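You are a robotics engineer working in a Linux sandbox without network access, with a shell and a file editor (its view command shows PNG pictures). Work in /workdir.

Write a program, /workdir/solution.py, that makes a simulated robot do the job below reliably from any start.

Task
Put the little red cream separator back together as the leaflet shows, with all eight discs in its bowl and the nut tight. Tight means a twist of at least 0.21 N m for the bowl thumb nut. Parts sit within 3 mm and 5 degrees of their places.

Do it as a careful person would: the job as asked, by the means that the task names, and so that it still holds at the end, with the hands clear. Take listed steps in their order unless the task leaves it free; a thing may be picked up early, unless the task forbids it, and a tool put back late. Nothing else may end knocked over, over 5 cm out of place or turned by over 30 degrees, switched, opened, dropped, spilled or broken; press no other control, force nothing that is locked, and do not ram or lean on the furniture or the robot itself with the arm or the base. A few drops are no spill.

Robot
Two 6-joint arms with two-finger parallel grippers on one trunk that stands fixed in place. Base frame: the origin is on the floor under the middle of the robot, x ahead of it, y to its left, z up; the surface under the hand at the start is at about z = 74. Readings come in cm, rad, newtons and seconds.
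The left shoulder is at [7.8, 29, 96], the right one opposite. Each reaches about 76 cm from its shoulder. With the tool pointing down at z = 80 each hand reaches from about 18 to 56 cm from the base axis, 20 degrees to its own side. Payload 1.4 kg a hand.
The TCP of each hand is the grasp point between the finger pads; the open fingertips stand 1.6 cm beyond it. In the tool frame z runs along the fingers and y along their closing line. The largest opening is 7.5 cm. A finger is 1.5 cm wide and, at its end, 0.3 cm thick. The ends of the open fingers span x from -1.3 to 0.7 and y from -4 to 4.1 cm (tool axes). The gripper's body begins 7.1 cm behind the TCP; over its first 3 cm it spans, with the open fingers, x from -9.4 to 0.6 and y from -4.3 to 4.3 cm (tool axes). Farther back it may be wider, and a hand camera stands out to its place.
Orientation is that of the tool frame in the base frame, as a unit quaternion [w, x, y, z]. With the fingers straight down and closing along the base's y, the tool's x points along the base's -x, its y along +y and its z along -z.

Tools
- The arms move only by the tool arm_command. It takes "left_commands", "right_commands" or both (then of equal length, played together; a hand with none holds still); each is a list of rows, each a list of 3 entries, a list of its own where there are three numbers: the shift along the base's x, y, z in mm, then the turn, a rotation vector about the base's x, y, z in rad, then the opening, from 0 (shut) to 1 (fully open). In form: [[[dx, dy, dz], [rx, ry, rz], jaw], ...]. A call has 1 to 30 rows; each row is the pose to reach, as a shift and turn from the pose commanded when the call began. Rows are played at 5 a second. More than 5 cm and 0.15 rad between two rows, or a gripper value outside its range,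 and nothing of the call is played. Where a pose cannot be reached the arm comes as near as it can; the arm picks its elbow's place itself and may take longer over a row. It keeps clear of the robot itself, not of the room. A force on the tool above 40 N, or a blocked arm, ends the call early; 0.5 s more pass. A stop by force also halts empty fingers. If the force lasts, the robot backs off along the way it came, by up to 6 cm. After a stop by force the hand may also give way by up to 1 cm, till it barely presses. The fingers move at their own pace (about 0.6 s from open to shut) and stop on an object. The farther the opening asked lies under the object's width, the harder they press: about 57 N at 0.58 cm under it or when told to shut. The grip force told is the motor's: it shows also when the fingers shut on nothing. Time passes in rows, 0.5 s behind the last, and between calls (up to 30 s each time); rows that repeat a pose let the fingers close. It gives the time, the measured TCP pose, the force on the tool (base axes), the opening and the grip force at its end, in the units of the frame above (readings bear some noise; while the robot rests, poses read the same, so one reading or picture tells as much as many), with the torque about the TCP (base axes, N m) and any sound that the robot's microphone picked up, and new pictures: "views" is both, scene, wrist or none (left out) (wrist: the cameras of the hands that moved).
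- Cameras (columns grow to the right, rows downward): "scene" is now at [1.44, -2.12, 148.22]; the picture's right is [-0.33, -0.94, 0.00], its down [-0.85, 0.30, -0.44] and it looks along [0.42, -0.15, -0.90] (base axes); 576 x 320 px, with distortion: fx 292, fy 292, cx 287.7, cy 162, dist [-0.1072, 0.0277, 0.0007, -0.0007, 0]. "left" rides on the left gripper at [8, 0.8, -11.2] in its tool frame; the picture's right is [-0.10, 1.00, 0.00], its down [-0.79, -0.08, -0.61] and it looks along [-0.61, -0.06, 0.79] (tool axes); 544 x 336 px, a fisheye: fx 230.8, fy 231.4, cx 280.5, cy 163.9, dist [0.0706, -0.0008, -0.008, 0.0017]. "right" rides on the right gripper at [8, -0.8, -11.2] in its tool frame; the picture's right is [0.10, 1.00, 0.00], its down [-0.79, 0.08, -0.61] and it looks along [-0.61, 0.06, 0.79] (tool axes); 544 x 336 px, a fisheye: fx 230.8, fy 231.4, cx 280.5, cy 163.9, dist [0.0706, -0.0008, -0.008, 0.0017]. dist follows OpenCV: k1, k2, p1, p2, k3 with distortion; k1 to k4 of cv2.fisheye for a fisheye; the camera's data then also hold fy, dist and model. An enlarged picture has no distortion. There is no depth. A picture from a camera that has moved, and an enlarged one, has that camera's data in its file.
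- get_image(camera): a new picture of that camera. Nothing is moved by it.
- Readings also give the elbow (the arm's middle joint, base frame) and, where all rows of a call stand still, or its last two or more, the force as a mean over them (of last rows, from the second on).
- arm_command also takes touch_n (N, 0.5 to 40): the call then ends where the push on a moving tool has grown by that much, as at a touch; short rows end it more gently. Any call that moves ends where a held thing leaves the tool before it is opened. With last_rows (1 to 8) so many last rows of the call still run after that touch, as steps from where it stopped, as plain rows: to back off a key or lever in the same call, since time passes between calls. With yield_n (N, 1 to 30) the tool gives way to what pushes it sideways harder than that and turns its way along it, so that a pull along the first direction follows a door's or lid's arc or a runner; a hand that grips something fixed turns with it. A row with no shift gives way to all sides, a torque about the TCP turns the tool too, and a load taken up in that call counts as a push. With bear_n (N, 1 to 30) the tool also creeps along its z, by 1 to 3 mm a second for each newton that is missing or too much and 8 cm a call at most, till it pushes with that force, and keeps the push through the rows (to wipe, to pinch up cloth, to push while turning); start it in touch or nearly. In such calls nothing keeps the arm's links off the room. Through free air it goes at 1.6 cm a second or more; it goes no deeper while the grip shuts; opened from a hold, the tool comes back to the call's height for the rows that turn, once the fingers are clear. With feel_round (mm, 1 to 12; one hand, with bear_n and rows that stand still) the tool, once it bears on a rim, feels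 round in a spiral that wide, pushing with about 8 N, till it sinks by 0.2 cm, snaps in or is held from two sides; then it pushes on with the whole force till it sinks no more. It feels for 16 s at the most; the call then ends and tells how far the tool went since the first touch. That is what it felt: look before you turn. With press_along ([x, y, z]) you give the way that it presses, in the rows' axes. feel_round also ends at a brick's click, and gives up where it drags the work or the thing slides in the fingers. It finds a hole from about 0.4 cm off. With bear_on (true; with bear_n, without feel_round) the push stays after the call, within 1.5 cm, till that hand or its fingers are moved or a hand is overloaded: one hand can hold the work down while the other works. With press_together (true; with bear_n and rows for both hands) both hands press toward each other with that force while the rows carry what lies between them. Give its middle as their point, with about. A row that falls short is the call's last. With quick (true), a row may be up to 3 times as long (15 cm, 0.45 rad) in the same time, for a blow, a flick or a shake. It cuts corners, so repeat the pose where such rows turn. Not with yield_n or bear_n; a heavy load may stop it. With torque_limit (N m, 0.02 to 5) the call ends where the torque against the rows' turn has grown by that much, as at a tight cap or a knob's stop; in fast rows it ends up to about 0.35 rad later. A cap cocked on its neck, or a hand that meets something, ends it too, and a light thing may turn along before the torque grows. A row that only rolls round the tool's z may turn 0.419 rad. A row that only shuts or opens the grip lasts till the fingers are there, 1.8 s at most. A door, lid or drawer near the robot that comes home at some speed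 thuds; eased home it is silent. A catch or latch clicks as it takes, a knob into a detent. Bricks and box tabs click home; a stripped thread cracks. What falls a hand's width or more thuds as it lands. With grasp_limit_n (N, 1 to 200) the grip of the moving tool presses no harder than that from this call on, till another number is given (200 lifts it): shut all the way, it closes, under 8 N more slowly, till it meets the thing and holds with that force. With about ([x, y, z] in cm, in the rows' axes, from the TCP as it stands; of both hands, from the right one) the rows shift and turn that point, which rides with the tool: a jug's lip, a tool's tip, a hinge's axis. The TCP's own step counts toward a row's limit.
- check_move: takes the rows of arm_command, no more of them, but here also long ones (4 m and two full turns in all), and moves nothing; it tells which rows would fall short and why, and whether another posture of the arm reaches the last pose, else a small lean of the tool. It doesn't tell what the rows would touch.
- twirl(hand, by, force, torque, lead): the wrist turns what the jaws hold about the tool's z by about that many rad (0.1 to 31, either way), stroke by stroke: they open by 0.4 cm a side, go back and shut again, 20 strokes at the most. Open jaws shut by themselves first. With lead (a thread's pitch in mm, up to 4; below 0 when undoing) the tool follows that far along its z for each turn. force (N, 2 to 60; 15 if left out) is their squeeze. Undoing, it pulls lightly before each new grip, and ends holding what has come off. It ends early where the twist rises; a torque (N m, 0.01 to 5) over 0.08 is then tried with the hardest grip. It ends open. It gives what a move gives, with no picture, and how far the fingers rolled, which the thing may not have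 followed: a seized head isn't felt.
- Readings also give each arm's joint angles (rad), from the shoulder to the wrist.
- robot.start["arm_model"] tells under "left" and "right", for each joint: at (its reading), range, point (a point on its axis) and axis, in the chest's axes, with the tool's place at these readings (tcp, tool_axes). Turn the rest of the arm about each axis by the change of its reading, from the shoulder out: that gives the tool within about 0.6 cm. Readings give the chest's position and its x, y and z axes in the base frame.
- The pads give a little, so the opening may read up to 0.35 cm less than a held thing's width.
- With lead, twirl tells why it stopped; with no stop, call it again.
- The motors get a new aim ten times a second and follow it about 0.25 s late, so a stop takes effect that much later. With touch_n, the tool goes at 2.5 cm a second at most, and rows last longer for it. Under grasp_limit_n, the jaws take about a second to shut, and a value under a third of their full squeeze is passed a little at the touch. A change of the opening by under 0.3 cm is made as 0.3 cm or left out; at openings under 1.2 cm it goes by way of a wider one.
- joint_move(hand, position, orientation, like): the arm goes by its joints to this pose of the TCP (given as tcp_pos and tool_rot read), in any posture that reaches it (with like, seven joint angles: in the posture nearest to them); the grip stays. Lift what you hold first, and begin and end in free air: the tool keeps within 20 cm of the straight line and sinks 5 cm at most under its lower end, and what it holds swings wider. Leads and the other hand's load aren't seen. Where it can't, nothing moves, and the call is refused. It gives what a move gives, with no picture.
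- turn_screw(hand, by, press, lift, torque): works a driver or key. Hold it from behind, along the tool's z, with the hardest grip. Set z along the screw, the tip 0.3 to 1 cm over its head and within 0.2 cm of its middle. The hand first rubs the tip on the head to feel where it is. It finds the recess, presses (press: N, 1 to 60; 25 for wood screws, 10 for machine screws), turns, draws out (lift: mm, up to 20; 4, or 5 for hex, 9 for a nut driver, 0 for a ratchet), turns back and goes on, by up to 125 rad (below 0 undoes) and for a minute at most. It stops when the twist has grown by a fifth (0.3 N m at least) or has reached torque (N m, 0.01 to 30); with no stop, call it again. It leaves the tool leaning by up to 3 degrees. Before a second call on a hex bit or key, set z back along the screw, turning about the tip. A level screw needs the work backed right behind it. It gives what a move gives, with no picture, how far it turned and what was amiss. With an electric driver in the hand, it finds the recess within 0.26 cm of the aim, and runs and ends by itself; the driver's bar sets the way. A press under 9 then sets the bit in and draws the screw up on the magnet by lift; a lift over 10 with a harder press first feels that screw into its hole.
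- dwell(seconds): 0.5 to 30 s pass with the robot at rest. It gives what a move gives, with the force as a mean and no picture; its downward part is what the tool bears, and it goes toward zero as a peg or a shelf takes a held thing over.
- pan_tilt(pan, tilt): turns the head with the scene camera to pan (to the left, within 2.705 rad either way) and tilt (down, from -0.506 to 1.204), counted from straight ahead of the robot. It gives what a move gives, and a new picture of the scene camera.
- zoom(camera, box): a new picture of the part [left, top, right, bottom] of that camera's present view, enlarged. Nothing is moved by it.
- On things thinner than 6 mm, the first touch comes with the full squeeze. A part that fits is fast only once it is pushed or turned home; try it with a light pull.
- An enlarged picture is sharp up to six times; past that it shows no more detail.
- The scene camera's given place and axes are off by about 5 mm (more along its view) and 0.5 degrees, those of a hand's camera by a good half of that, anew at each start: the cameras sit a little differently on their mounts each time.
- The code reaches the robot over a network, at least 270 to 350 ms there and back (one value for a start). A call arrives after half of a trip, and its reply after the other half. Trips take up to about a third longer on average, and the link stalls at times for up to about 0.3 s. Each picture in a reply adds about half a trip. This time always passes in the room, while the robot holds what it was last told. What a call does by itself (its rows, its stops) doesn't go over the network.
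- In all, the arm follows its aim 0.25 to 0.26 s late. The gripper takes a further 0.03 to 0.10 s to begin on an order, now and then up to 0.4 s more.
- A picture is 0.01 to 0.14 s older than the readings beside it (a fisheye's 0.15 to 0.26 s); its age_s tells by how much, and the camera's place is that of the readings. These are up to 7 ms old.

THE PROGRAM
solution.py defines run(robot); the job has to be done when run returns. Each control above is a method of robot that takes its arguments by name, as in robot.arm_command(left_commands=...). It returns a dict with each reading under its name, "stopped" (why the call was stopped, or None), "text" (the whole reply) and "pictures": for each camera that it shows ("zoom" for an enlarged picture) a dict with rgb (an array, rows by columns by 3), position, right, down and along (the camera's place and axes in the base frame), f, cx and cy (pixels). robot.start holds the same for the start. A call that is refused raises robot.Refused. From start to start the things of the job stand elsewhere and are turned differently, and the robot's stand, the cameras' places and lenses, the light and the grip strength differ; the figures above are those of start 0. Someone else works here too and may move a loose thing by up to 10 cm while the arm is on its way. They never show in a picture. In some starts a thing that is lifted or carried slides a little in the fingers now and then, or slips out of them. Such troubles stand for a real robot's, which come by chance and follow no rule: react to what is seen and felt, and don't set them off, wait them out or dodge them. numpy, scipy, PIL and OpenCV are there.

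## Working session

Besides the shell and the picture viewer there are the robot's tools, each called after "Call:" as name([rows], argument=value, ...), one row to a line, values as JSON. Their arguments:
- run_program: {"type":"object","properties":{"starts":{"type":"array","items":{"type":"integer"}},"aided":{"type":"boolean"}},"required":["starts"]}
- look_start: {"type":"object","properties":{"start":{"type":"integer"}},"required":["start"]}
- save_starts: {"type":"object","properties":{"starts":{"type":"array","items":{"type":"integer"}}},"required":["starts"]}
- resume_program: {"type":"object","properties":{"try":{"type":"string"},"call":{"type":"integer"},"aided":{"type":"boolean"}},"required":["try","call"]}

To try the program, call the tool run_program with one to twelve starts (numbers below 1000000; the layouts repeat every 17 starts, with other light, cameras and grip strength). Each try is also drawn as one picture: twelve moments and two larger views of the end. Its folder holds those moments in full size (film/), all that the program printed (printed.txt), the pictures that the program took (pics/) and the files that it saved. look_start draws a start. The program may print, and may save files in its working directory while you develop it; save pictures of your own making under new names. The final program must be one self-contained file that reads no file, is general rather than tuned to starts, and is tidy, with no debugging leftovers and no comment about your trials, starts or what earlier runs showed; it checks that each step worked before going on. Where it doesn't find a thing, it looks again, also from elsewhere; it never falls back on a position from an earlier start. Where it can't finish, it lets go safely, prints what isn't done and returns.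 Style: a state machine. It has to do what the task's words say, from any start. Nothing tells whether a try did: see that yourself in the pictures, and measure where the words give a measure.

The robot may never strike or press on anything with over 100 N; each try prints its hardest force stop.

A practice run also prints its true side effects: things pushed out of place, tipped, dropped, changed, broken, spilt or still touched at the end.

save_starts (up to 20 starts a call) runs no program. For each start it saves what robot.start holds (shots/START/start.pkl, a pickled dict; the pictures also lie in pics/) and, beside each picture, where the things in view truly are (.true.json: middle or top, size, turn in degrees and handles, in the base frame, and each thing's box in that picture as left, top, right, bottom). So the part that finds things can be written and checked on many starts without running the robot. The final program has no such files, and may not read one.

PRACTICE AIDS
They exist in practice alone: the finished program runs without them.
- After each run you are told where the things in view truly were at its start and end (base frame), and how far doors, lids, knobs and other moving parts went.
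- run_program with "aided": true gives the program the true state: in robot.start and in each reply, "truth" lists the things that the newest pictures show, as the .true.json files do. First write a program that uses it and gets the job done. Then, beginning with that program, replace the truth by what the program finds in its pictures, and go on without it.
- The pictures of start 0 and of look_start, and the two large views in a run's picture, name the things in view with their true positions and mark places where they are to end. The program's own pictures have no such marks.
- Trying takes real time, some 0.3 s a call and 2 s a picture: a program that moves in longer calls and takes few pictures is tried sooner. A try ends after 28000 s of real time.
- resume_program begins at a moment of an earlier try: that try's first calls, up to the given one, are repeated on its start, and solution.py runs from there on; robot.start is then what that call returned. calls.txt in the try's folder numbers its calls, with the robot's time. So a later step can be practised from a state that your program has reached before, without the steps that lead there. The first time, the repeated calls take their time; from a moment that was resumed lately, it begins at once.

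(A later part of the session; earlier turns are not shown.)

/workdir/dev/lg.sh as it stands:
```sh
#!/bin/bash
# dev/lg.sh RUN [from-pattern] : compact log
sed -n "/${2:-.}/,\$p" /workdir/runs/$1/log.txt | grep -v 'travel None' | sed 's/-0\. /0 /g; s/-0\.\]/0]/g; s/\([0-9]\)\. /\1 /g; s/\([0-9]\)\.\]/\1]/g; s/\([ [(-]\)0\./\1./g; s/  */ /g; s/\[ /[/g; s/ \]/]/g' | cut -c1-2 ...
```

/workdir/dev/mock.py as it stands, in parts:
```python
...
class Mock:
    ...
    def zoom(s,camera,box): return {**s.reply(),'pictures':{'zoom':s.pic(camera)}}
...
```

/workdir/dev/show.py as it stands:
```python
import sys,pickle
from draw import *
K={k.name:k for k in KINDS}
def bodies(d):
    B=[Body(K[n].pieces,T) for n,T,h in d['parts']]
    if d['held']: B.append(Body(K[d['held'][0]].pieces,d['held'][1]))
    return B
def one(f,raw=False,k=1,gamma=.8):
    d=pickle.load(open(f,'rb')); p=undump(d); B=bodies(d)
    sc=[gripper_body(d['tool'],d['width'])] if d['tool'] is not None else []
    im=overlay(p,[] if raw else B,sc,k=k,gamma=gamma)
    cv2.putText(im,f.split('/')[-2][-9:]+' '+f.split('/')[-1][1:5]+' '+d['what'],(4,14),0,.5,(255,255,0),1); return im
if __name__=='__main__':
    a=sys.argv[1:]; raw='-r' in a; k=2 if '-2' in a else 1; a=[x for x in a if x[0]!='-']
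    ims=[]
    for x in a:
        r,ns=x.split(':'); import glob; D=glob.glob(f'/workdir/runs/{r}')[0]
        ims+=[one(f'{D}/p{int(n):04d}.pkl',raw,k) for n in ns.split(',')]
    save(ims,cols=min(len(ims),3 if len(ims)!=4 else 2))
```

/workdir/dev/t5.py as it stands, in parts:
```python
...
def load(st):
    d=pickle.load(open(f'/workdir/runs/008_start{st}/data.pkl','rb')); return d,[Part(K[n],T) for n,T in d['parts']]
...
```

```bash
cd /workdir; dev/lg.sh 020_start4 'step 1 ' | grep -v "at grip\|lifted" | sed 's/ T\[.*\] t/ t/; s/ F\[[^]]*\]//' | cut -c1-150 | awk '/step 3 /{skip=1} /step 9 /{skip=0} !skip || /step|verify|setback/' | head -150
```

```text
== step 1 bowl ring left cost 3.9 tilt 30 at [55.2 12.22 75.9]
 [32 75s] approach fit(.70/196 [-.24 -.04 -.03] [.4 .3 .2]) t0 y-90.0
 [34 79s] descend [-.17 -.02 -.2] [.1 .4 0] g0
 [37 86s] closed 2.66 g14
 [40 94s] measure fit(.75/282 [-.04 -.02 -.01] [0 .1 0]) fit(.66/335 [0 0 .01] [0 0 0]) fit(.74/175 [.08 -.11 -.02] [-.2 -.6 .1]) t1 y-41.0
 [42 99s] measure fit(.70/307 [.02 .02 -.04] [0 0 .4]) fit(.69/282 [0 .01 0] [-.1 0 0]) fit(.69/161 [-.05 .05 .04] [0 .1 0]) t0 y-41.0
 [44 102s] aim [0 .05 -.36] [.2 .2 0] [.01 -.04 .12] [-.1 -.1 0]
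 [45 103s] descend .45 [.13 -.13 .85] [-.3 -.1 0] g18
 [45 103s] setback does not go onto its seat
 [47 104s] measure fit(.69/290 [.02 .03 .02] [0 0 .2]) fit(.72/254 [-.01 .02 .03] [-.1 -.1 0]) fit(.68/161 [-.01 .01 .01] [.1 0 0]) t1 y-41.0
 [50 109s] aim [.12 -.08 .55] [-.4 -.5 0] [-.01 -.06 .02] [0 0 0]
 [51 110s] descend .45 [.07 -.07 .93] [-.4 -.2 0] g19
 [51 110s] setback does not go onto its seat
 [53 112s] measure fit(.70/278 [0 -.03 .04] [.1 0 .1]) fit(.72/271 [-.01 -.01 .01] [0 -.1 0]) fit(.69/160 [0 0 -.01] [0 0 0]) t0 y-41.0
 [57 117s] aim [.02 -.14 .19] [0 0 0] [-.09 .02 -.04] [.2 .1 0]
 [58 118s] descend .45 [.05 .05 .57] [-.3 -.2 0] g19
 [61 123s] verify fit(.78/179 [-.05 .2 .27] [-4 -.3 0]) [-.03 .16 .23] [-3.8 -.3 0] t4 y-41.0 z[83.6, 84.6]
== step 2 cone disc right cost .1 tilt 15 at [39.71 4.14 76.1]
 [71 148s] approach fit(.53/134 [-.33 .26 .81] [.6 -.3 .1]) t0 y-90.0
 [73 152s] descend [-.1 -.03 .1] [-.1 0 .3] g0
 [74 154s] closed 4.80 g15
 [77 162s] measure fit(.72/334 [.05 .09 -.01] [0 .4 0]) fit(.65/228 [-.04 -.03 .09] [.2 0 0]) fit(.80/181 [0 .02 .03] [0 0 0]) fit(.59/120 [.02 .02 .0
 [82 173s] measure fit(.72/297 [.1 -.01 -.02] [-.2 .2 0]) fit(.66/214 [-.04 -.04 .06] [.2 -.1 0]) fit(.75/174 [.01 .01 .01] [-.2 0 0]) fit(.60/120 [-.
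 [86 178s] aim [.13 .2 .06] [-.3 -.6 0] [.01 .03 .01] [.2 0 0]
 [87 180s] descend 5.10 [-.04 -.04 5.33] [-.2 0 0] g13
 [88 182s] descend .90 [.1 .05 1.33] [.1 -.2 0] g13
 [91 186s] verify fit(.75/97 [-.05 -.02 .19] [0 -.1 0]) [-.04 -.01 .18] [-.1 -.1 0] t0 y-117.0 z[84.2, 85.4]
== step 3 cone disc right cost .0 tilt 15 at [32.22 4.07 76.1]
 [110 228s] verify fit(.77/113 [-.05 -.02 .29] [.3 -.6 0]) [-.03 -.01 .28] [.2 -.6 0] t0 y-113.0 z[84.6, 85.8]
== step 4 cone disc right cost .3 tilt 20 at [39.7 12.14 76.1]
 [126 266s] verify fit(.75/114 [-.07 -.04 .41] [.2 -.5 0]) [-.04 -.02 .39] [.2 -.4 0] t0 y-113.0 z[85.0, 86.2]
== step 5 cone disc right cost .0 tilt 15 at [32.18 12.1 76.1]
 [143 303s] verify fit(.00/0 [0 0 0] [0 0 0]) [0 0 0] [0 0 0] t0 y-113.0 z[85.0, 86.2]
== step 6 cone disc right cost 2.4 tilt 35 at [39.66 20.17 76.1]
 [164 347s] verify fit(.55/125 [-.02 -.05 .56] [-.6 .2 0]) [-.01 -.05 .54] [-.6 .2 0] t0 y-117.0 z[85.8, 87.0]
== step 7 cone disc right cost .8 tilt 25 at [32.12 20.11 76.1]
 [179 382s] setback does not go onto its seat
 [190 397s] verify fit(.67/88 [0 -.04 .66] [-.1 .2 0]) [.01 -.03 .64] [-.1 .2 0] t0 y-121.0 z[86.2, 87.4]
== step 8 cone disc left cost 2.2 tilt 30 at [39.62 28.21 76.1]
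 [210 443s] verify fit(.82/49 [-.1 .06 -.4] [.3 -.2 0]) [-.09 .06 -.41] [.3 -.2 0] t0 y-121.0 z[85.4, 86.6]
== step 9 cone disc left cost 2.2 tilt 30 at [32.08 28.17 76.1]
 [213 452s] approach fit(.58/136 [.05 .03 .02] [-.1 .1 0]) t0 y-90.0
 [215 457s] descend [.01 -.07 .05] [.1 -.2 -.1] g0
 [216 459s] closed 4.74 g14
 [219 468s] measure fit(.73/271 [-.01 -.02 .01] [.1 0 0]) fit(.65/158 [0 -.01 -.01] [-.1 0 0]) fit(.84/49 [-.01 .01 -.01] [.1 .2 0]) fit(.59/114 [.03 
 [221 475s] measure fit(.70/260 [.06 .06 .06] [.2 0 0]) fit(.76/130 [.02 0 0] [-.1 0 0]) fit(.69/50 [.01 -.01 -.05] [.1 .2 0]) fit(.63/110 [.12 -.1 .0
 [225 482s] aim [-.1 .03 .51] [3.1 1 0] [-.01 -.13 .01] [-.3 0 0]
 [226 482s] measure fit(.71/266 [-.05 -.03 -.02] [.1 0 0]) fit(.76/128 [0 -.01 0] [-.1 0 0]) fit(.77/49 [-.01 .01 0] [.1 0 0]) fit(.69/110 [.1 -.11 -.
 [230 487s] aim [-.19 -.02 -.03] [.4 .3 0] [-.09 .1 .01] [0 0 0]
 [231 489s] descend 3.00 [.48 -.54 4.1] [-1.5 -1.4 0] g14
 [231 489s] setback does not go onto its seat
 [233 491s] measure fit(.70/270 [-.01 .01 0] [.1 0 0]) fit(.73/129 [0 -.01 0] [-.1 0 0]) fit(.75/50 [-.01 .01 -.01] [0 0 0]) fit(.69/110 [.05 -.05 -.0
 [237 497s] aim [-.09 .1 .08] [-.3 -.4 0] [-.06 .03 -.03] [.2 .2 0]
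 [238 499s] descend 3.00 [.32 -.35 4.06] [-1.3 -1.1 0] g14
 [238 499s] setback does not go onto its seat
 [240 501s] measure fit(.71/262 [-.03 .02 -.01] [.1 0 0]) fit(.76/134 [0 -.01 -.01] [-.1 0 0]) fit(.76/50 [-.01 .01 0] [0 0 0]) fit(.71/110 [.01 -.02 
 [244 506s] aim [-.12 .12 -.63] [.5 .4 0] [-.04 -.1 .15] [-.4 -.1 0]
 [245 508s] descend 3.00 [.64 -.51 4.13] [-1.4 -1.7 0] g14
 [245 508s] setback does not go onto its seat
 [247 510s] measure fit(.71/263 [0 .01 .01] [.1 0 0]) fit(.76/132 [0 -.01 0] [-.1 0 0]) fit(.75/51 [-.01 .01 0] [0 0 0]) fit(.70/110 [.01 -.02 0] [.7 
 [249 514s] aim [-.2 .14 -.34] [-.3 -.6 0] [.03 -.04 .13] [-.2 -.3 0]
 [250 516s] descend 3.00 [.09 -.02 3.63] [-.7 -.7 0] g13
 [251 518s] descend .90 [.75 -.68 2.94] [-2.9 -2.9 0] g14
 [254 522s] verify fit(.57/114 [-.01 .01 .78] [-.2 -.1 0]) [.01 -.01 .76] [-.2 -.1 0] t0 y-110.0 z[86.9, 88.2]
== step 10 dividing disc left cost 2.2 tilt 30 at [47.4 12.21 76.1]
 [256 529s] approach fit(.79/147 [-.01 .04 .01] [0 .2 0]) t0 y-90.0
 [258 533s] descend [.09 -.02 -.05] [0 0 -.2] g0
 [259 535s] closed 4.51 g13
 [262 543s] measure fit(.74/258 [.02 -.01 .01] [.1 -.1 0]) fit(.72/162 [0 0 0] [0 .1 0]) fit(.60/112 [-.02 .03 .03] [0 .1 0]) fit(.62/133 [.05 -.03 -.
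 [264 547s] measure fit(.72/262 [.03 .03 .01] [.1 0 0]) fit(.79/126 [.01 .01 0] [-.1 0 0]) fit(.57/123 [0 .02 .01] [-.1 .1 0]) fit(.59/133 [0 0 0] [0 
 [265 549s] aim [-.03 -.1 -.04] [-.3 -.1 0] [0 -.06 .05] [-.3 -.1 0]
 [266 552s] descend 2.70 [-.05 .11 2.91] [-.2 -.2 0] g12
 [267 553s] descend .90 [.56 -.53 2.64] [-2.4 -2.4 0] g12
 [270 557s] verify fit(.46/131 [-.01 .02 .9] [-.2 0 0]) [0 .01 .87] [-.2 0 0] t0 y-112.0 z[87.3, 89.5]
== step 11 bowl hood left cost 2.4 tilt 35 at [50.91 31.1 74.9]
 [272 565s] approach fit(.69/219 [.08 .07 -.09] [-.2 -.1 0]) t0 y-15.0
 [275 570s] descend [.1 .12 -.1] [0 .2 -.1] g0
 [278 575s] closed 5.70 g23
 [281 582s] measure fit(.77/226 [.02 -.01 .06] [.1 0 0]) fit(.77/120 [0 0 -.01] [-.1 0 0]) fit(.54/132 [-.02 .03 .06] [.2 .1 0]) fit(.78/182 [0 -.01 -
 [283 586s] measure fit(.70/253 [-.03 -.02 -.01] [.1 0 0]) fit(.80/110 [-.01 0 -.01] [0 -.1 0]) fit(.00/0 [0 0 0] [0 0 0]) fit(.71/182 [0 0 0] [0 0 0]
 [283 586s] aim [-.06 -.03 -.06] [-.1 .2 0] [-.06 -.03 -.06] [-.1 .2 0]
 [284 589s] descend 1.60 [-.02 .08 1.93] [-.3 -.3 0] g23
 [285 591s] descend -.50 [.06 -.02 .27] [-.8 -.7 0] g23
 [288 596s] verify fit(.78/182 [.04 -.06 .07] [-.5 -.5 0]) [.05 -.07 .09] [-.4 -.5 0] t1 y-56.0 z[84.1, 90.2]
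== step 12 thumb nut left cost 5.5 tilt 35 at [47.16 23.35 74.9]
 [290 602s] approach fit(.80/77 [-.05 .02 .03] [0 0 0])
 [294 609s] descend [.27 -.02 .58] [-.1 -.6 0] g0
 [297 613s] closed 2.82 g21
 [300 620s] measure fit(.77/191 [-.02 -.01 .01] [.2 .1 0]) fit(.69/123 [0 0 0] [0 0 0]) fit(.70/192 [.02 -.02 -.02] [-.1 -.1 0]) fit(.67/57 [-.03 .03 
 [302 624s] measure fit(.70/231 [0 .02 .04] [.1 0 0]) fit(.88/77 [0 .01 .01] [0 .1 0]) fit(.70/185 [.01 -.01 .03] [.3 .3 0]) fit(.70/57 [0 -.01 -.01] 
 [306 630s] aim [.05 -.06 .55] [-.5 -.4 0] [-.08 .02 -.28] [.5 .5 0]
 [307 632s] descend .20 [.07 -.04 .92] [-.4 -.4 0] g22
 [310 636s] verify fit(.61/77 [.05 -.05 .37] [2.3 1.2 0]) [.04 -.02 1.07] [2.2 1.1 0]
-> tighten
 [311 642s] stroke right 16 20.00
 [313 649s] verify fit(.60/89 [.14 -.09 -.19] [1.9 .5 0]) [.16 -.08 .88] [4.1 1.6 0]
 [316 657s] closed 2.82 g11
 [318 665s] twist None 15 .00 -.01 .05 [.27 -.38 .12] [-.2 -.4 0] g12
 [321 672s] verify fit(.63/80 [-.15 .03 .1] [-2.9 -1.3 0]) [.04 -.08 .97] [1.3 .4 0]
 [324 679s] closed 3.01 g11
 [326 688s] twist None 15 .09 .01 .05 [-.06 .12 -.41] [-.1 .1 .2] g10
 [329 696s] verify fit(.59/87 [-.01 -.01 -.05] [1.1 0 0]) [0 0 .92] [1 0 0]
 [334 705s] closed 3.01 g12
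 [336 714s] twist None 15 .07 .01 .01 [-.06 -.15 .24] [.4 -.3 -.2] g12
 [339 722s] verify fit(.57/87 [.02 -.03 0] [1 .1 0]) [.02 -.02 .92] [.9 .1 0]
 [341 727s] closed 2.82 g15
 [343 735s] twist None 15 -.02 .02 .04 [.07 -.13 -.03] [.4 0 .6] g14
 [346 743s] verify fit(.59/85 [.04 -.03 -.02] [1.1 .2 0]) [.03 -.02 .91] [1.1 .2 0]
 [348 748s] closed 3.01 g10
 [350 758s] twist None 15 .11 -.02 .04 [.09 .03 -.11] [.2 .3 0] g15
 [353 766s] verify fit(.61/86 [0 -.03 .03] [.8 .5 0]) [0 -.02 .93] [.8 .5 0]
 [357 773s] closed 3.01 g14
 [359 784s] twist None 15 .03 .07 .05 [-.05 -.05 .27] [.2 -.2 .3] g14
 [362 792s] verify fit(.60/90 [.01 0 -.05] [1.1 .1 0]) [.01 .01 .89] [1.1 .1 0]
 [364 797s] closed 2.85 g14
 [366 806s] twist None 15 .02 -.01 .02 [.1 -.17 -.13] [.4 .2 .3] g13
 [369 814s] verify fit(.58/86 [0 -.03 .03] [1 .4 0]) [0 -.02 .91] [.9 .4 0]
 [373 821s] closed 3.01 g9
 [375 830s] twist None 15 .01 -.04 .09 [0 -.1 .15] [.3 -.2 .2] g15
 [378 838s] verify fit(.57/88 [.02 -.01 -.01] [1 .4 0]) [.01 0 .9] [1 .4 0]
 [382 846s] closed 3.01 g13
 [384 856s] twist None 15 -.06 .07 .05 [.16 -.3 .29] [.4 -.2 .1] g13
 [387 864s] verify fit(.58/87 [.03 -.03 .01] [1.1 .3 0]) [.02 -.01 .91] [1.1 .3 0]
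 [389 869s] closed 2.85 g14
 [391 879s] twist None 15 .03 -.01 .07 [.08 -.17 -.07] [.3 0 .3] g13
 [396 889s] verify fit(.60/87 [.04 -.03 .01] [.9 .2 0]) [.03 -.02 .92] [.9 .2 0]
 [399 895s] closed 3.01 g10
 [401 903s] twist None 15 .02 -.13 .06 [.14 -.05 -.25] [.7 .3 .2] g10
 [406 913s] verify fit(.59/85 [.04 -.02 .01] [1 .3 0]) [.03 -.01 .92] [1 .3 0]
 [411 921s] closed 3.01 g11
 [413 930s] twist None 15 .03 -.02 .03 [-.08 -.04 .28] [-.2 -.3 -.1] g11
 [416 938s] verify fit(.58/88 [-.01 -.01 -.03] [1.1 .1 0]) [-.01 0 .9] [1.1 .1 0]
 [419 944s] closed 2.85 g16
 [421 953s] twist None 15 .05 .00 .03 [.17 -.14 -.1] [.8 .2 .1] g15
 [424 961s] verify fit(.61/85 [.04 -.01 0] [1.1 .4 0]) [.03 0 .9] [1.1 .4 0]
 [428 968s] closed 3.01 g10
 [430 978s] twist None 15 .04 .00 .05 [.03 .02 .16] [-.3 -.2 .4] g15
 [433 986s] verify fit(.58/88 [0 -.02 .02] [.9 .6 0]) [-.01 -.01 .92] [.9 .6 0]
 [436 993s] closed 3.04 g13
 [438 1001s] twist None 15 -.02 .03 .05 [.1 -.07 -.29] [.4 -.1 .3] g13
 [441 1009s] verify fit(.60/85 [0 -.03 .02] [.8 .4 0]) [0 -.02 .93] [.8 .4 0]
 [444 1015s] closed 2.85 g13
 [446 1024s] twist None 15 .01 -.10 .02 [-.04 .06 -.31] [-.1 .1 -.4] g13
 [449 1031s] verify fit(.57/87 [.02 -.01 -.01] [1.1 .1 0]) [.01 0 .93] [1 .1 0]
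== step 13 skim milk spout right cost 5.7 tilt 20 at [33.86 -24.49 74.9]
 [453 1041s] approach fit(.76/527 [-.13 -.08 0] [-.1 .1 -.3]) t0 y-90.0
 [455 1045s] descend [-.07 -.04 .06] [.1 -.3 -.1] g0
 [456 1046s] closed .61 g38
 [460 1057s] measure fit(.64/324 [.1 -.04 -.02] [.3 .1 -.1]) fit(.00/0 [0 0 0] [0 0 0]) fit(.65/434 [.04 -.08 0] [.2 -.7 1.2]) t0 y120.0
 [462 1062s] measure fit(.61/255 [.05 -.04 .04] [.1 .3 .1]) fit(.52/74 [-.02 .03 -.09] [0 .2 0]) fit(.69/346 [-.01 -.01 -.02] [.3 -.1 .2]) t0 y118.0
```

```bash
cd /workdir; python3 - <<'E'
import pickle
for run in ('020_start4','020_start13'):
    s,R=pickle.load(open(f'runs/{run}/rec.pkl','rb'))
    out=[]
    for n,name,k,r in R:
        if name=='zoom' and r.get('truth') and 250<n<460:
            d={t['name']:t for t in r['truth']}
            out.append((n,d.get('bowl base',{}).get('yaw'),d.get('bowl hood',{}).get('yaw'))+tuple((t['centre'][2],t['yaw']) for t in r['truth'] if 'nut' in t['name']))
    print(out[6:32])
    print([t['name'] for t in R[-1][3].get('truth') or []][-6:])
E
dev/lg.sh 020_start4 'step 13 ' | grep -v "at grip\|lifted" | sed 's/ T\[.*\] t/ t/; s/ F\[[^]]*\]//; s/measure.*fit/m fit/' | cut -c1-130 | head -44; cd dev; python3 show.py 020_start4:254,288,310,362
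```

```text
[(281, -104.0, -56.0), (283, -104.0, -56.0), (288, -104.0, -56.0), (290, -104.0, -56.0), (300, -104.0, -56.0), (302, -103.0, -56.0), (310, -103.0, -56.0), (313, -103.0, -56.0), (321, 120.0, 168.0), (329, -27.0, 20.0), (339, -175.0, -127.0), (346, 47.0, 95.0), (353, -95.0, -48.0), (362, 116.0, 164.0), (369, -36.0, 11.0), (378, 178.0, -135.0), (387, 34.0, 81.0), (394, -117.0, -71.0), (396, -117.0, -71.0), (404, 98.0, 144.0), (406, 98.0, 144.0), (416, -51.0, -5.0), (424, 162.0, -152.0), (433, 16.0, 62.0), (441, -132.0, -86.0), (449, 75.0, 121.0)]
['cone disc', 'dividing disc', 'bowl hood', 'skim milk spout', 'cream spout', 'float chamber']
[(291, 24.0, -138.0), (298, -119.0, 79.0), (308, 97.0, -65.0), (316, -49.0, 149.0), (318, -49.0, 149.0), (320, -49.0, 149.0), (322, -49.0, 149.0), (324, -49.0, 149.0), (332, 167.0, 5.0), (339, 18.0, -144.0), (347, -114.0, 83.0), (357, 97.0, -65.0), (366, -46.0, 151.0), (374, 169.0, 7.0), (383, 21.0, -141.0), (390, -118.0, 80.0), (398, 101.0, -61.0), (400, 101.0, -61.0), (407, 101.0, -61.0), (409, 101.0, -61.0), (415, 101.0, -61.0), (417, 101.0, -61.0), (423, 101.0, -61.0), (425, 101.0, -61.0), (431, 101.0, -61.0), (433, 101.0, -61.0)]
['cone disc', 'dividing disc', 'bowl hood', 'skim milk spout', 'cream spout', 'float chamber']
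== step 13 skim milk spout right cost 5.7 tilt 20 at [33.86 -24.49 74.9]
 [453 1041s] approach fit(.76/527 [-.13 -.08 0] [-.1 .1 -.3]) t0 y-90.0
 [455 1045s] descend [-.07 -.04 .06] [.1 -.3 -.1] g0
 [456 1046s] closed .61 g38
 [460 1057s] m fit(.65/434 [.04 -.08 0] [.2 -.7 1.2]) t0 y120.0
 [462 1062s] m fit(.69/346 [-.01 -.01 -.02] [.3 -.1 .2]) t0 y118.0
 [466 1067s] aim [.1 .02 -.33] [-.3 .3 .2] [.18 .15 .41] [.2 -.4 -.1]
 [467 1069s] descend -.40 [.05 .01 .18] [.1 -.3 .1] g38
 [468 1070s] descend -.50 [.04 .01 .04] [.1 -.4 0] g38
 [471 1075s] verify fit(.80/433 [.07 0 .03] [.2 .3 0]) [.05 .01 .03] [.2 .3 0] t0 y118.0 z[83.2, 88.4]
== step 14 cream spout right cost .6 tilt 20 at [45.87 -24.41 74.9]
 [473 1082s] approach fit(.81/543 [0 -.06 -.03] [0 0 0]) t0 y-90.0
 [475 1086s] descend [0 -.05 .04] [.1 -.1 .1] g0
 [476 1088s] closed .58 g33
 [479 1095s] m fit(.69/442 [.11 -.04 -.02] [.9 -.3 1.9]) t1 y-121.0
 [481 1099s] m fit(.70/426 [.01 0 -.02] [.2 .2 .2]) t0 y-123.0
 [483 1102s] aim [.13 -.02 -.13] [-.3 -.2 -.2] [.05 -.01 .07] [0 -.2 .3]
 [484 1103s] descend -.40 [.08 .06 -.03] [0 -.1 -.2] g32
 [485 1104s] descend -.50 [.08 .05 -.02] [0 -.1 -.2] g33
 [488 1109s] verify fit(.77/537 [.09 .02 -.02] [0 -.1 -.2]) [.06 .02 -.01] [0 0 -.4] t0 y-123.0 z[87.7, 91.9]
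== step 15 float chamber right cost .3 tilt 20 at [32.23 -47.04 74.9]
 [490 1116s] approach fit(.54/459 [.03 -.02 -.23] [.5 .2 0]) t0 y-5.0
 [492 1120s] descend [.14 -.05 -.01] [.3 0 0] g0
 [495 1124s] closed .51 g34
 [498 1131s] m fit(.46/378 [-.14 -.05 -.01] [-.2 -1 -.2]) t1 y50.0
 [500 1134s] m fit(.48/378 [-.01 0 0] [-.1 0 0]) t1 y50.0
 [504 1139s] aim [.06 .16 -.08] [.6 .2 0] [-.02 .13 .42] [.2 -.5 0]
 [505 1141s] descend -.40 [0 -.06 .48] [.4 -.8 0] g34
 [505 1141s] setback does not go onto its seat
 [509 1145s] m fit(.44/376 [0 0 0] [-.3 .1 0]) t0 y50.0
 [510 1147s] aim [.03 .03 -.54] [-.2 .4 0] [-.08 -.03 -.31] [-.1 .4 0]
 [511 1149s] descend -.40 [.04 .04 .42] [.4 -.8 0] g34
 [511 1149s] setback does not go onto its seat
 [513 1151s] m fit(.46/377 [0 -.01 .01] [-.2 -.2 0]) t1 y50.0
 [517 1156s] aim [.1 .03 .1] [.4 -.1 0] [-.07 -.02 .13] [.1 -.1 0]
 [518 1158s] descend -.40 [-.03 -.03 .49] [.4 -.7 0] g33
 [518 1158s] setback does not go onto its seat
 [520 1161s] m fit(.45/378 [0 0 -.02] [-.1 0 0]) t0 y49.0
 [521 1163s] aim [.1 .07 -.61] [-.3 .5 0] [-.06 -.03 -.17] [-.1 .2 0]
 [522 1165s] descend -.40 [.14 .04 .4] [.3 -.5 0] g34
 [522 1165s] setback does not go onto its seat
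 [524 1167s] m fit(.49/376 [-.01 -.01 0] [-.3 .1 0]) t1 y49.0
 [524 1167s] aim [.03 .01 -.02] [.3 0 0] [.03 .01 -.02] [.3 0 0]
 [525 1170s] descend -.40 [.14 .13 .42] [.4 -.5 0] g34
```

View /workdir/dev/out/a.png

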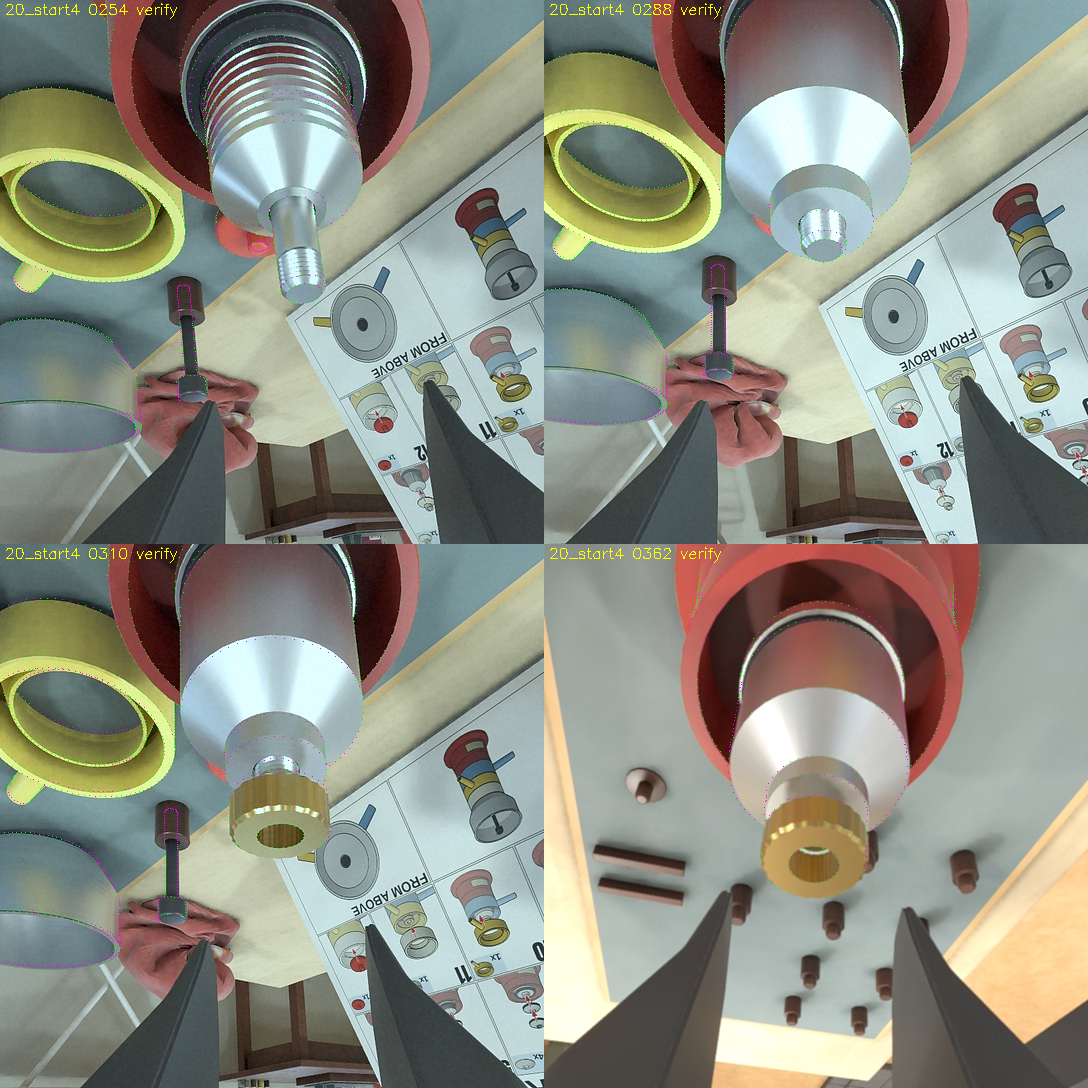

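```bash
cd /workdir
python3 - <<'E'
import cv2,numpy as np
a=[cv2.imread(f'/workdir/runs/007_start6/pics/00{i}_zoom.png') for i in (3,4,5)]
print([x.shape for x in a])
import glob,json
for f in sorted(glob.glob('/workdir/runs/00[2-6]_*/pics/*zoom.json')):
    d=json.load(open(f)); 
    if d['position'][2]>140: print(f.split('/')[3],f.split('/')[-1],round(d['f']),end='; ')
cv2.imwrite('/workdir/dev/out/a.png',np.vstack(a))
E
```

```text
[(320, 576, 3), (320, 576, 3), (320, 576, 3)]
003_start14 001_zoom.json 672; 003_start14 002_zoom.json 1447; 003_start14 003_zoom.json 1500; 003_start14 004_zoom.json 1799; 003_start14 005_zoom.json 1840; 003_start14 006_zoom.json 1600; 003_start14 007_zoom.json 1709; 003_start14 008_zoom.json 924; 003_start14 009_zoom.json 1106; 003_start14 010_zoom.json 940; 003_start14 011_zoom.json 653; 004_start14 001_zoom.json 1778; 004_start14 002_zoom.json 1749; 004_start14 003_zoom.json 1720; 004_start14 004_zoom.json 1679; 004_start14 005_zoom.json 1714; 004_start14 006_zoom.json 1760; 004_start14 007_zoom.json 1772; 004_start14 008_zoom.json 1684; 004_start14 009_zoom.json 1777; 004_start14 010_zoom.json 1760; 006_start0 009_zoom.json 1660; 
```

View /workdir/dev/out/a.png

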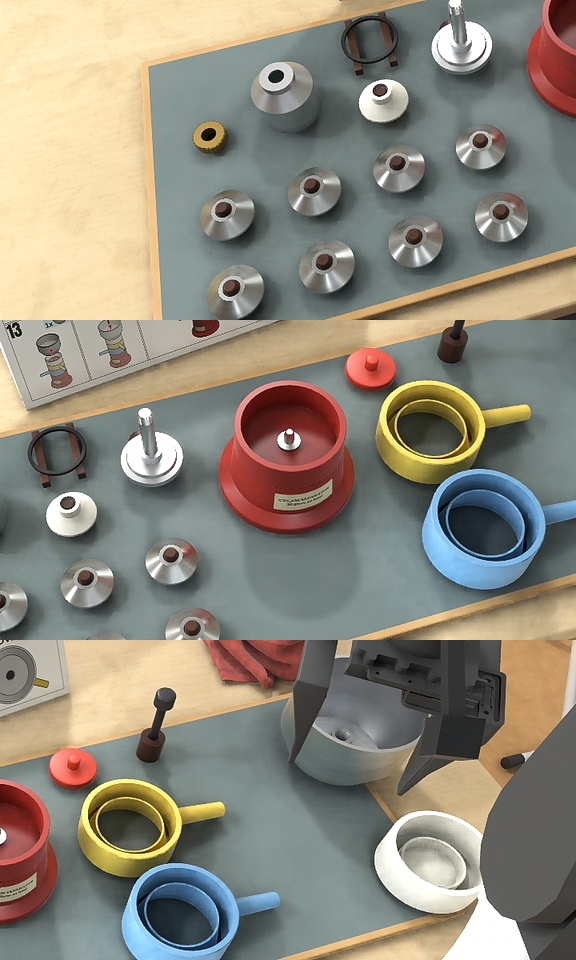

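```bash
cd /workdir; python3 - <<'E'
import cv2,numpy as np
a=[cv2.imread(f'/workdir/runs/003_start14/pics/00{i}_zoom.png') for i in (2,3,4,5)]
cv2.imwrite('/workdir/dev/out/a.png',np.vstack([np.hstack(a[:2]),np.hstack(a[2:])]))
E
```

```text
(no output)
```

View /workdir/dev/out/a.png

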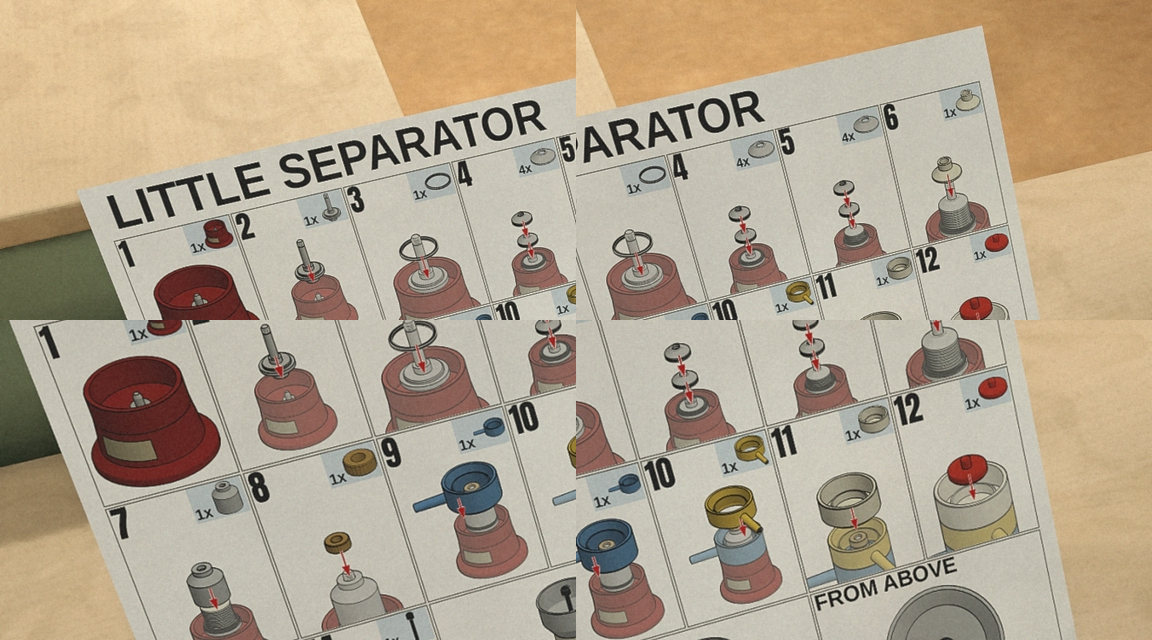

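```bash
cd /workdir; dev/lg.sh 020_start0 'step 5 ' | sed 's/ F\[[^]]*\]//' | cut -c1-130 | head -14; echo; dev/lg.sh 020_start9 'step 1 ' | sed 's/ F\[[^]]*\]//; s/measure.*fit/m fit/' | cut -c1-150 | awk '/step 2 /{skip=1} !skip || /step|verify|setback/'; echo;  dev/lg.sh 020_start0 'step 1 ' | grep "verify\|setback" | head -5 | cut -c1-150; dev/lg.sh 020_start13 | grep "verify\|setback\|STOP" | head -18 | sed 's/fit(.*) //' | cut -c1-120
```

```text
== step 5 cone disc left cost .8 tilt 25 at [26.58 11.6 76.1]
 [126 272s] approach fit(.58/127 [0 -.01 .01] [0 0 0]) T[.42 -.1 0] t0 y-90.0
 [132 279s] descend [.01 -.11 2.83] [-.2 -.3 -.4] g0
 [132 279s] setback can't be gripped
== step 5 cone disc left cost .8 tilt 25 at [26.58 11.6 76.1]
 [136 284s] approach fit(.64/128 [.04 .04 .04] [0 -.1 0]) T[.38 -.13 -.04] t0 y-90.0
 [142 292s] descend [.11 -.16 2.83] [-.2 0 .1] g0
 [142 292s] setback can't be gripped
== step 5 cone disc left cost .8 tilt 25 at [26.62 11.63 76.14]
 [146 296s] approach fit(.63/127 [-.01 -.02 -.03] [0 0 0]) T[.38 -.12 -.01] t0 y-90.0
 [152 306s] descend [.13 -.08 2.95] [-.4 -.6 .1] g0
 [152 306s] setback can't be gripped
== step 5 cone disc left cost .8 tilt 25 at [26.62 11.62 76.11]
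 [156 310s] approach fit(.62/128 [-.02 .01 .1] [0 0 0]) T[.41 -.13 -.1] t0 y-90.0

== step 1 bowl ring right cost 1.7 tilt 25 at [50.32 1.19 75.9]
 [32 93s] approach fit(.71/199 [-.04 .01 .05] [-.1 0 0]) T[-.31 .3 .02] t0 y-90.0
 [34 97s] descend [-.04 -.09 -.3] [-.1 .3 -.1] g0
 [36 99s] at grip [.01 .01 -.2] [-.1 .2 -.1]
 [37 103s] closed 2.69 g11
 [38 105s] lifted 2.69 g11
 [40 111s] m fit(.78/174 [.26 .08 -.17] [-.1 -.7 0]) T[-.63 .4 .14] t0 y-166.0
 [42 115s] m fit(.74/160 [-.12 -.03 .07] [.1 0 0]) T[-.51 .36 .1] t0 y-167.0
 [46 120s] aim [.06 -.08 -.53] [-.1 .9 0] [.04 .08 .06] [.2 -.3 0]
 [47 121s] descend .45 [.16 .02 1] [.2 -.6 0] g21
 [47 121s] setback does not go onto its seat
 [49 123s] m fit(.72/162 [-.02 -.01 .01] [0 .1 0]) T[-.48 .37 .11] t0 y-167.0
 [51 126s] aim [.19 .03 -.31] [-.1 -.1 0] [.07 0 .14] [0 -.4 0]
 [52 127s] descend .45 [.44 .13 .71] [.2 -.6 0] g20
 [55 133s] verify fit(.82/181 [.29 .11 .34] [-1.6 4.9 0]) [.24 .09 .37] [-1.5 4.8 0] T[-.32 .45 -.14] t5 y-167.0 z[83.7, 84.6]
== step 2 cone disc right cost .0 tilt 10 at [34.79 -6.84 76.1]
 [69 164s] setback does not go onto its seat
 [77 178s] verify fit(.68/87 [-.04 -.01 .25] [-1.6 4 0]) [-.05 -.01 .23] [-1.5 3.9 0] T[-.45 .35 .07] t7 y-114.0 z[84.0, 86.0]
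== step 3 cone disc right cost .0 tilt 10 at [27.24 -6.85 76.1]
 [96 217s] verify fit(.68/88 [.01 0 .37] [-1 2.3 0]) [0 0 .35] [-1 2.3 0] T[-.46 .36 .04] t6 y-128.0 z[84.4, 86.3]
== step 4 cone disc right cost .0 tilt 10 at [34.77 1.17 76.1]
 [115 256s] verify fit(.00/0 [0 0 0] [0 0 0]) [0 0 0] [0 0 0] T[-.42 .38 .08] t6 y-127.0 z[84.4, 86.3]
== step 5 cone disc right cost .0 tilt 10 at [27.25 1.16 76.1]
 [135 297s] verify fit(.69/112 [-.02 .01 .53] [-1.7 4.5 0]) [-.05 0 .5] [-1.6 4.4 0] T[-.41 .37 .08] t6 y-142.0 z[85.2, 87.1]

 [47 112s] verify fit(.72/164 [-.05 .02 .06] [-.1 -.1 0]) [-.04 .02 .04] [0 -.1 0] T[.39 -.03 -.04] t0 y-46.0 z[83.7, 84.1]
 [67 154s] verify fit(.68/113 [0 .03 .13] [.1 0 0]) [.01 .01 .13] [.1 0 0] T[.35 -.04 -.07] t0 y-84.0 z[84.2, 85.4]
 [90 200s] verify fit(.81/113 [.02 .06 .23] [.1 -.2 0]) [.02 .05 .22] [.1 -.2 0] T[.35 -.09 -.07] t0 y-84.0 z[84.6, 85.8]
 [108 239s] setback does not go onto its seat
 [124 265s] verify fit(.76/113 [0 0 .34] [.2 0 0]) [.01 -.01 .33] [.1 -.1 0] T[.37 -.05 -.08] t0 y-115.0 z[85.0, 86.2]
 [29 68s] verify [-.01 -.05 .03] [-.3 -.1 0] T[.09 .69 -.01] t0 y-113.0 z[81.3, 91.0]
 [45 108s] verify [.01 -.04 .06] [.2 .1 0] T[.08 .73 -.06] t0 y-43.0 z[83.7, 84.1]
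 [61 145s] verify [.02 .03 .13] [.1 0 0] T[.2 .64 -.07] t0 y-106.0 z[84.2, 85.4]
 [75 179s] setback does not go onto its seat
 [87 195s] verify [0 0 .25] [.1 -.1 0] T[.22 .66 -.09] t0 y-103.0 z[84.6, 85.8]
 [105 233s] verify [.02 .01 .35] [0 -.2 0] T[.19 .65 -.09] t0 y-103.0 z[85.0, 86.2]
 [122 271s] verify [-.01 -.01 .42] [0 -.2 0] T[.13 .66 -.07] t0 y-109.0 z[85.4, 86.6]
 [139 310s] verify [-.01 .01 .52] [.1 -.1 0] T[.13 .64 -.07] t0 y-121.0 z[85.8, 87.0]
 [156 351s] verify [0 0 0] [0 0 0] T[.11 .74 .15] t0 y-121.0 z[85.8, 87.0]
 [174 390s] verify [0 -.02 .69] [.2 0 0] T[.12 .66 -.04] t0 y-145.0 z[86.6, 87.8]
 [193 433s] verify [-.06 .09 -.34] [.1 -.5 0] T[.18 .65 -.11] t0 y-121.0 z[85.7, 87.0]
 [206 466s] setback does not go onto its seat
 [214 478s] verify [0 0 0] [0 0 0] T[.11 .73 .75] t0 y-112.0 z[87.3, 89.5]
 [233 520s] verify [.15 .02 .14] [.8 -2.1 0] T[.17 .65 -.09] t2 y80.0 z[84.1, 90.4]
 [251 556s] verify [-.01 0 .91] [-.1 -.3 0]
 [259 579s] verify [.02 -.05 .83] [1.4 .4 0]
 [268 605s] verify [.06 -.06 .85] [1.7 .7 0]
 [275 626s] verify [.02 -.07 .84] [1.5 .7 0]
```

```bash
cd /workdir; for r in 020_start13 020_start0 020_start9 020_start4; do echo $r; dev/lg.sh $r 'step 2 ' | sed '/step 11/,$d' | grep "descend [0-9]\|step" | sed 's/ F\[[^]]*\].*//; s/== step \([0-9]*\) [a-z]* disc \([a-z]\).*tilt \([0-9]*\) .*/\n\1\2\3/; s/ \[[0-9]* [0-9]*s\] descend//' | tr -d '\n' | sed 's/\([0-9]*[lr][0-9][0-9]\) /\n\1 /g' | cut -c1-250; echo; done; python3 - <<'E'
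import pickle
s,R=pickle.load(open(f'/workdir/runs/020_start0/rec.pkl','rb'))
print(R[131][3]['text'][-330:], R[131][3]['left_tcp_pos'],R[131][3]['left_joint angles'],R[131][3]['left_force'],R[131][3]['left_tool_rot'])
E
cd dev; python3 show.py 020_start4:221,233 020_start0:136
```

```text
020_start13

2l25 5.10 [-.07 .08 5.41] [0 -.2 0]
3l25 4.80 [.13 -.03 5.59] [-.5 -.3 0] 4.80 [.08 -.03 5.4] [-.4 -.4 0]
4l25 4.50 [0 .15 4.61] [.2 -.1 0]
5l25 4.20 [-.08 .11 4.42] [0 0 0]
6l25 3.90 [.02 -.03 4.52] [-.3 -.5 0]
7l25 3.60 [-.07 .01 3.98] [-.3 -.4 0]
8l25 3.30 [-.08 .06 3.55] [.2 -.1 0]
9l25 3.00 [-.01 0 3.18] [-.1 0 0]
10l25 2.70 [.34 -.22 3.8] [-.9 -1.3 0] 2.70 [-.08 .15 3.07] [-.1 .1 0]

020_start0

2l25 5.10 [-.05 .04 5.57] [-.4 0 0]
3l25 4.80 [.01 .06 4.82] [0 -.2 0]
4l25 4.50 [.52 -.64 5.46] [-2.1 -1.5 0] 4.50 [.06 -.04 4.37] [0 -.1 0]5l255l255l255l255l255l255l255l255l255l25

020_start9

2r10 5.10 [.2 .12 6.23] [.3 -.9 0] 5.10 [.02 -.1 5.46] [.1 -.3 0]
3r10 4.80 [-.04 -.09 5.05] [.3 -.2 0]
4r10 4.50 [.01 -.06 5.03] [.1 -.5 0]
5r10 4.20 [-.07 -.03 4.61] [.2 -.4 0]

020_start4

2r15 5.10 [-.04 -.04 5.33] [-.2 0 0]
3r15 4.80 [.06 .01 5.25] [.2 -.3 0]
4r20 4.50 [.08 .03 4.79] [.3 -.5 0]
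5r15 4.20 [0 .04 4.27] [0 -.1 0]
6r35 3.90 [-.01 -.01 4.19] [0 -.4 0]
7r25 3.60 [.49 .27 4.75] [.7 -1.5 0] 3.60 [.05 .06 3.66] [0 0 0]
8l30 3.30 [0 .1 2.96] [.3 .4 0]
9l30 3.00 [.48 -.54 4.1] [-1.5 -1.4 0] 3.00 [.32 -.35 4.06] [-1.3 -1.1 0] 3.00 [.64 -.51 4.13] [-1.4 -1.7 0] 3.00 [.09 -.02 3.63] [-.7 -.7 0]
10l30 2.70 [-.05 .11 2.91] [-.2 -.2 0]

ht_width: 7.49
right_grip_force: 0.1
right_joint angles: [-1.365, -0.199, 0.0, 1.768, 1.196, 1.573, 0.0]
right_elbow: [5.29, -26.81, 121.89]
left joints allow a turn about the tool's z of: [1.047, 0.0]
chest position: [0.01, 0.01, 96.0]
chest axes: [[1.0, 0.0, 0.0], [0.0, 1.0, 0.0], [0.0, 0.0, 1.0]]
head pan, tilt: [-0.148, 1.0] [26.36, 10.59, 80.69] [0.771, 0.052, 0.0, 2.576, 0.019, 1.6, 0.044] [0.4, 1.0, 1.2] [0.23, 0.342, 0.907, -0.083]
```

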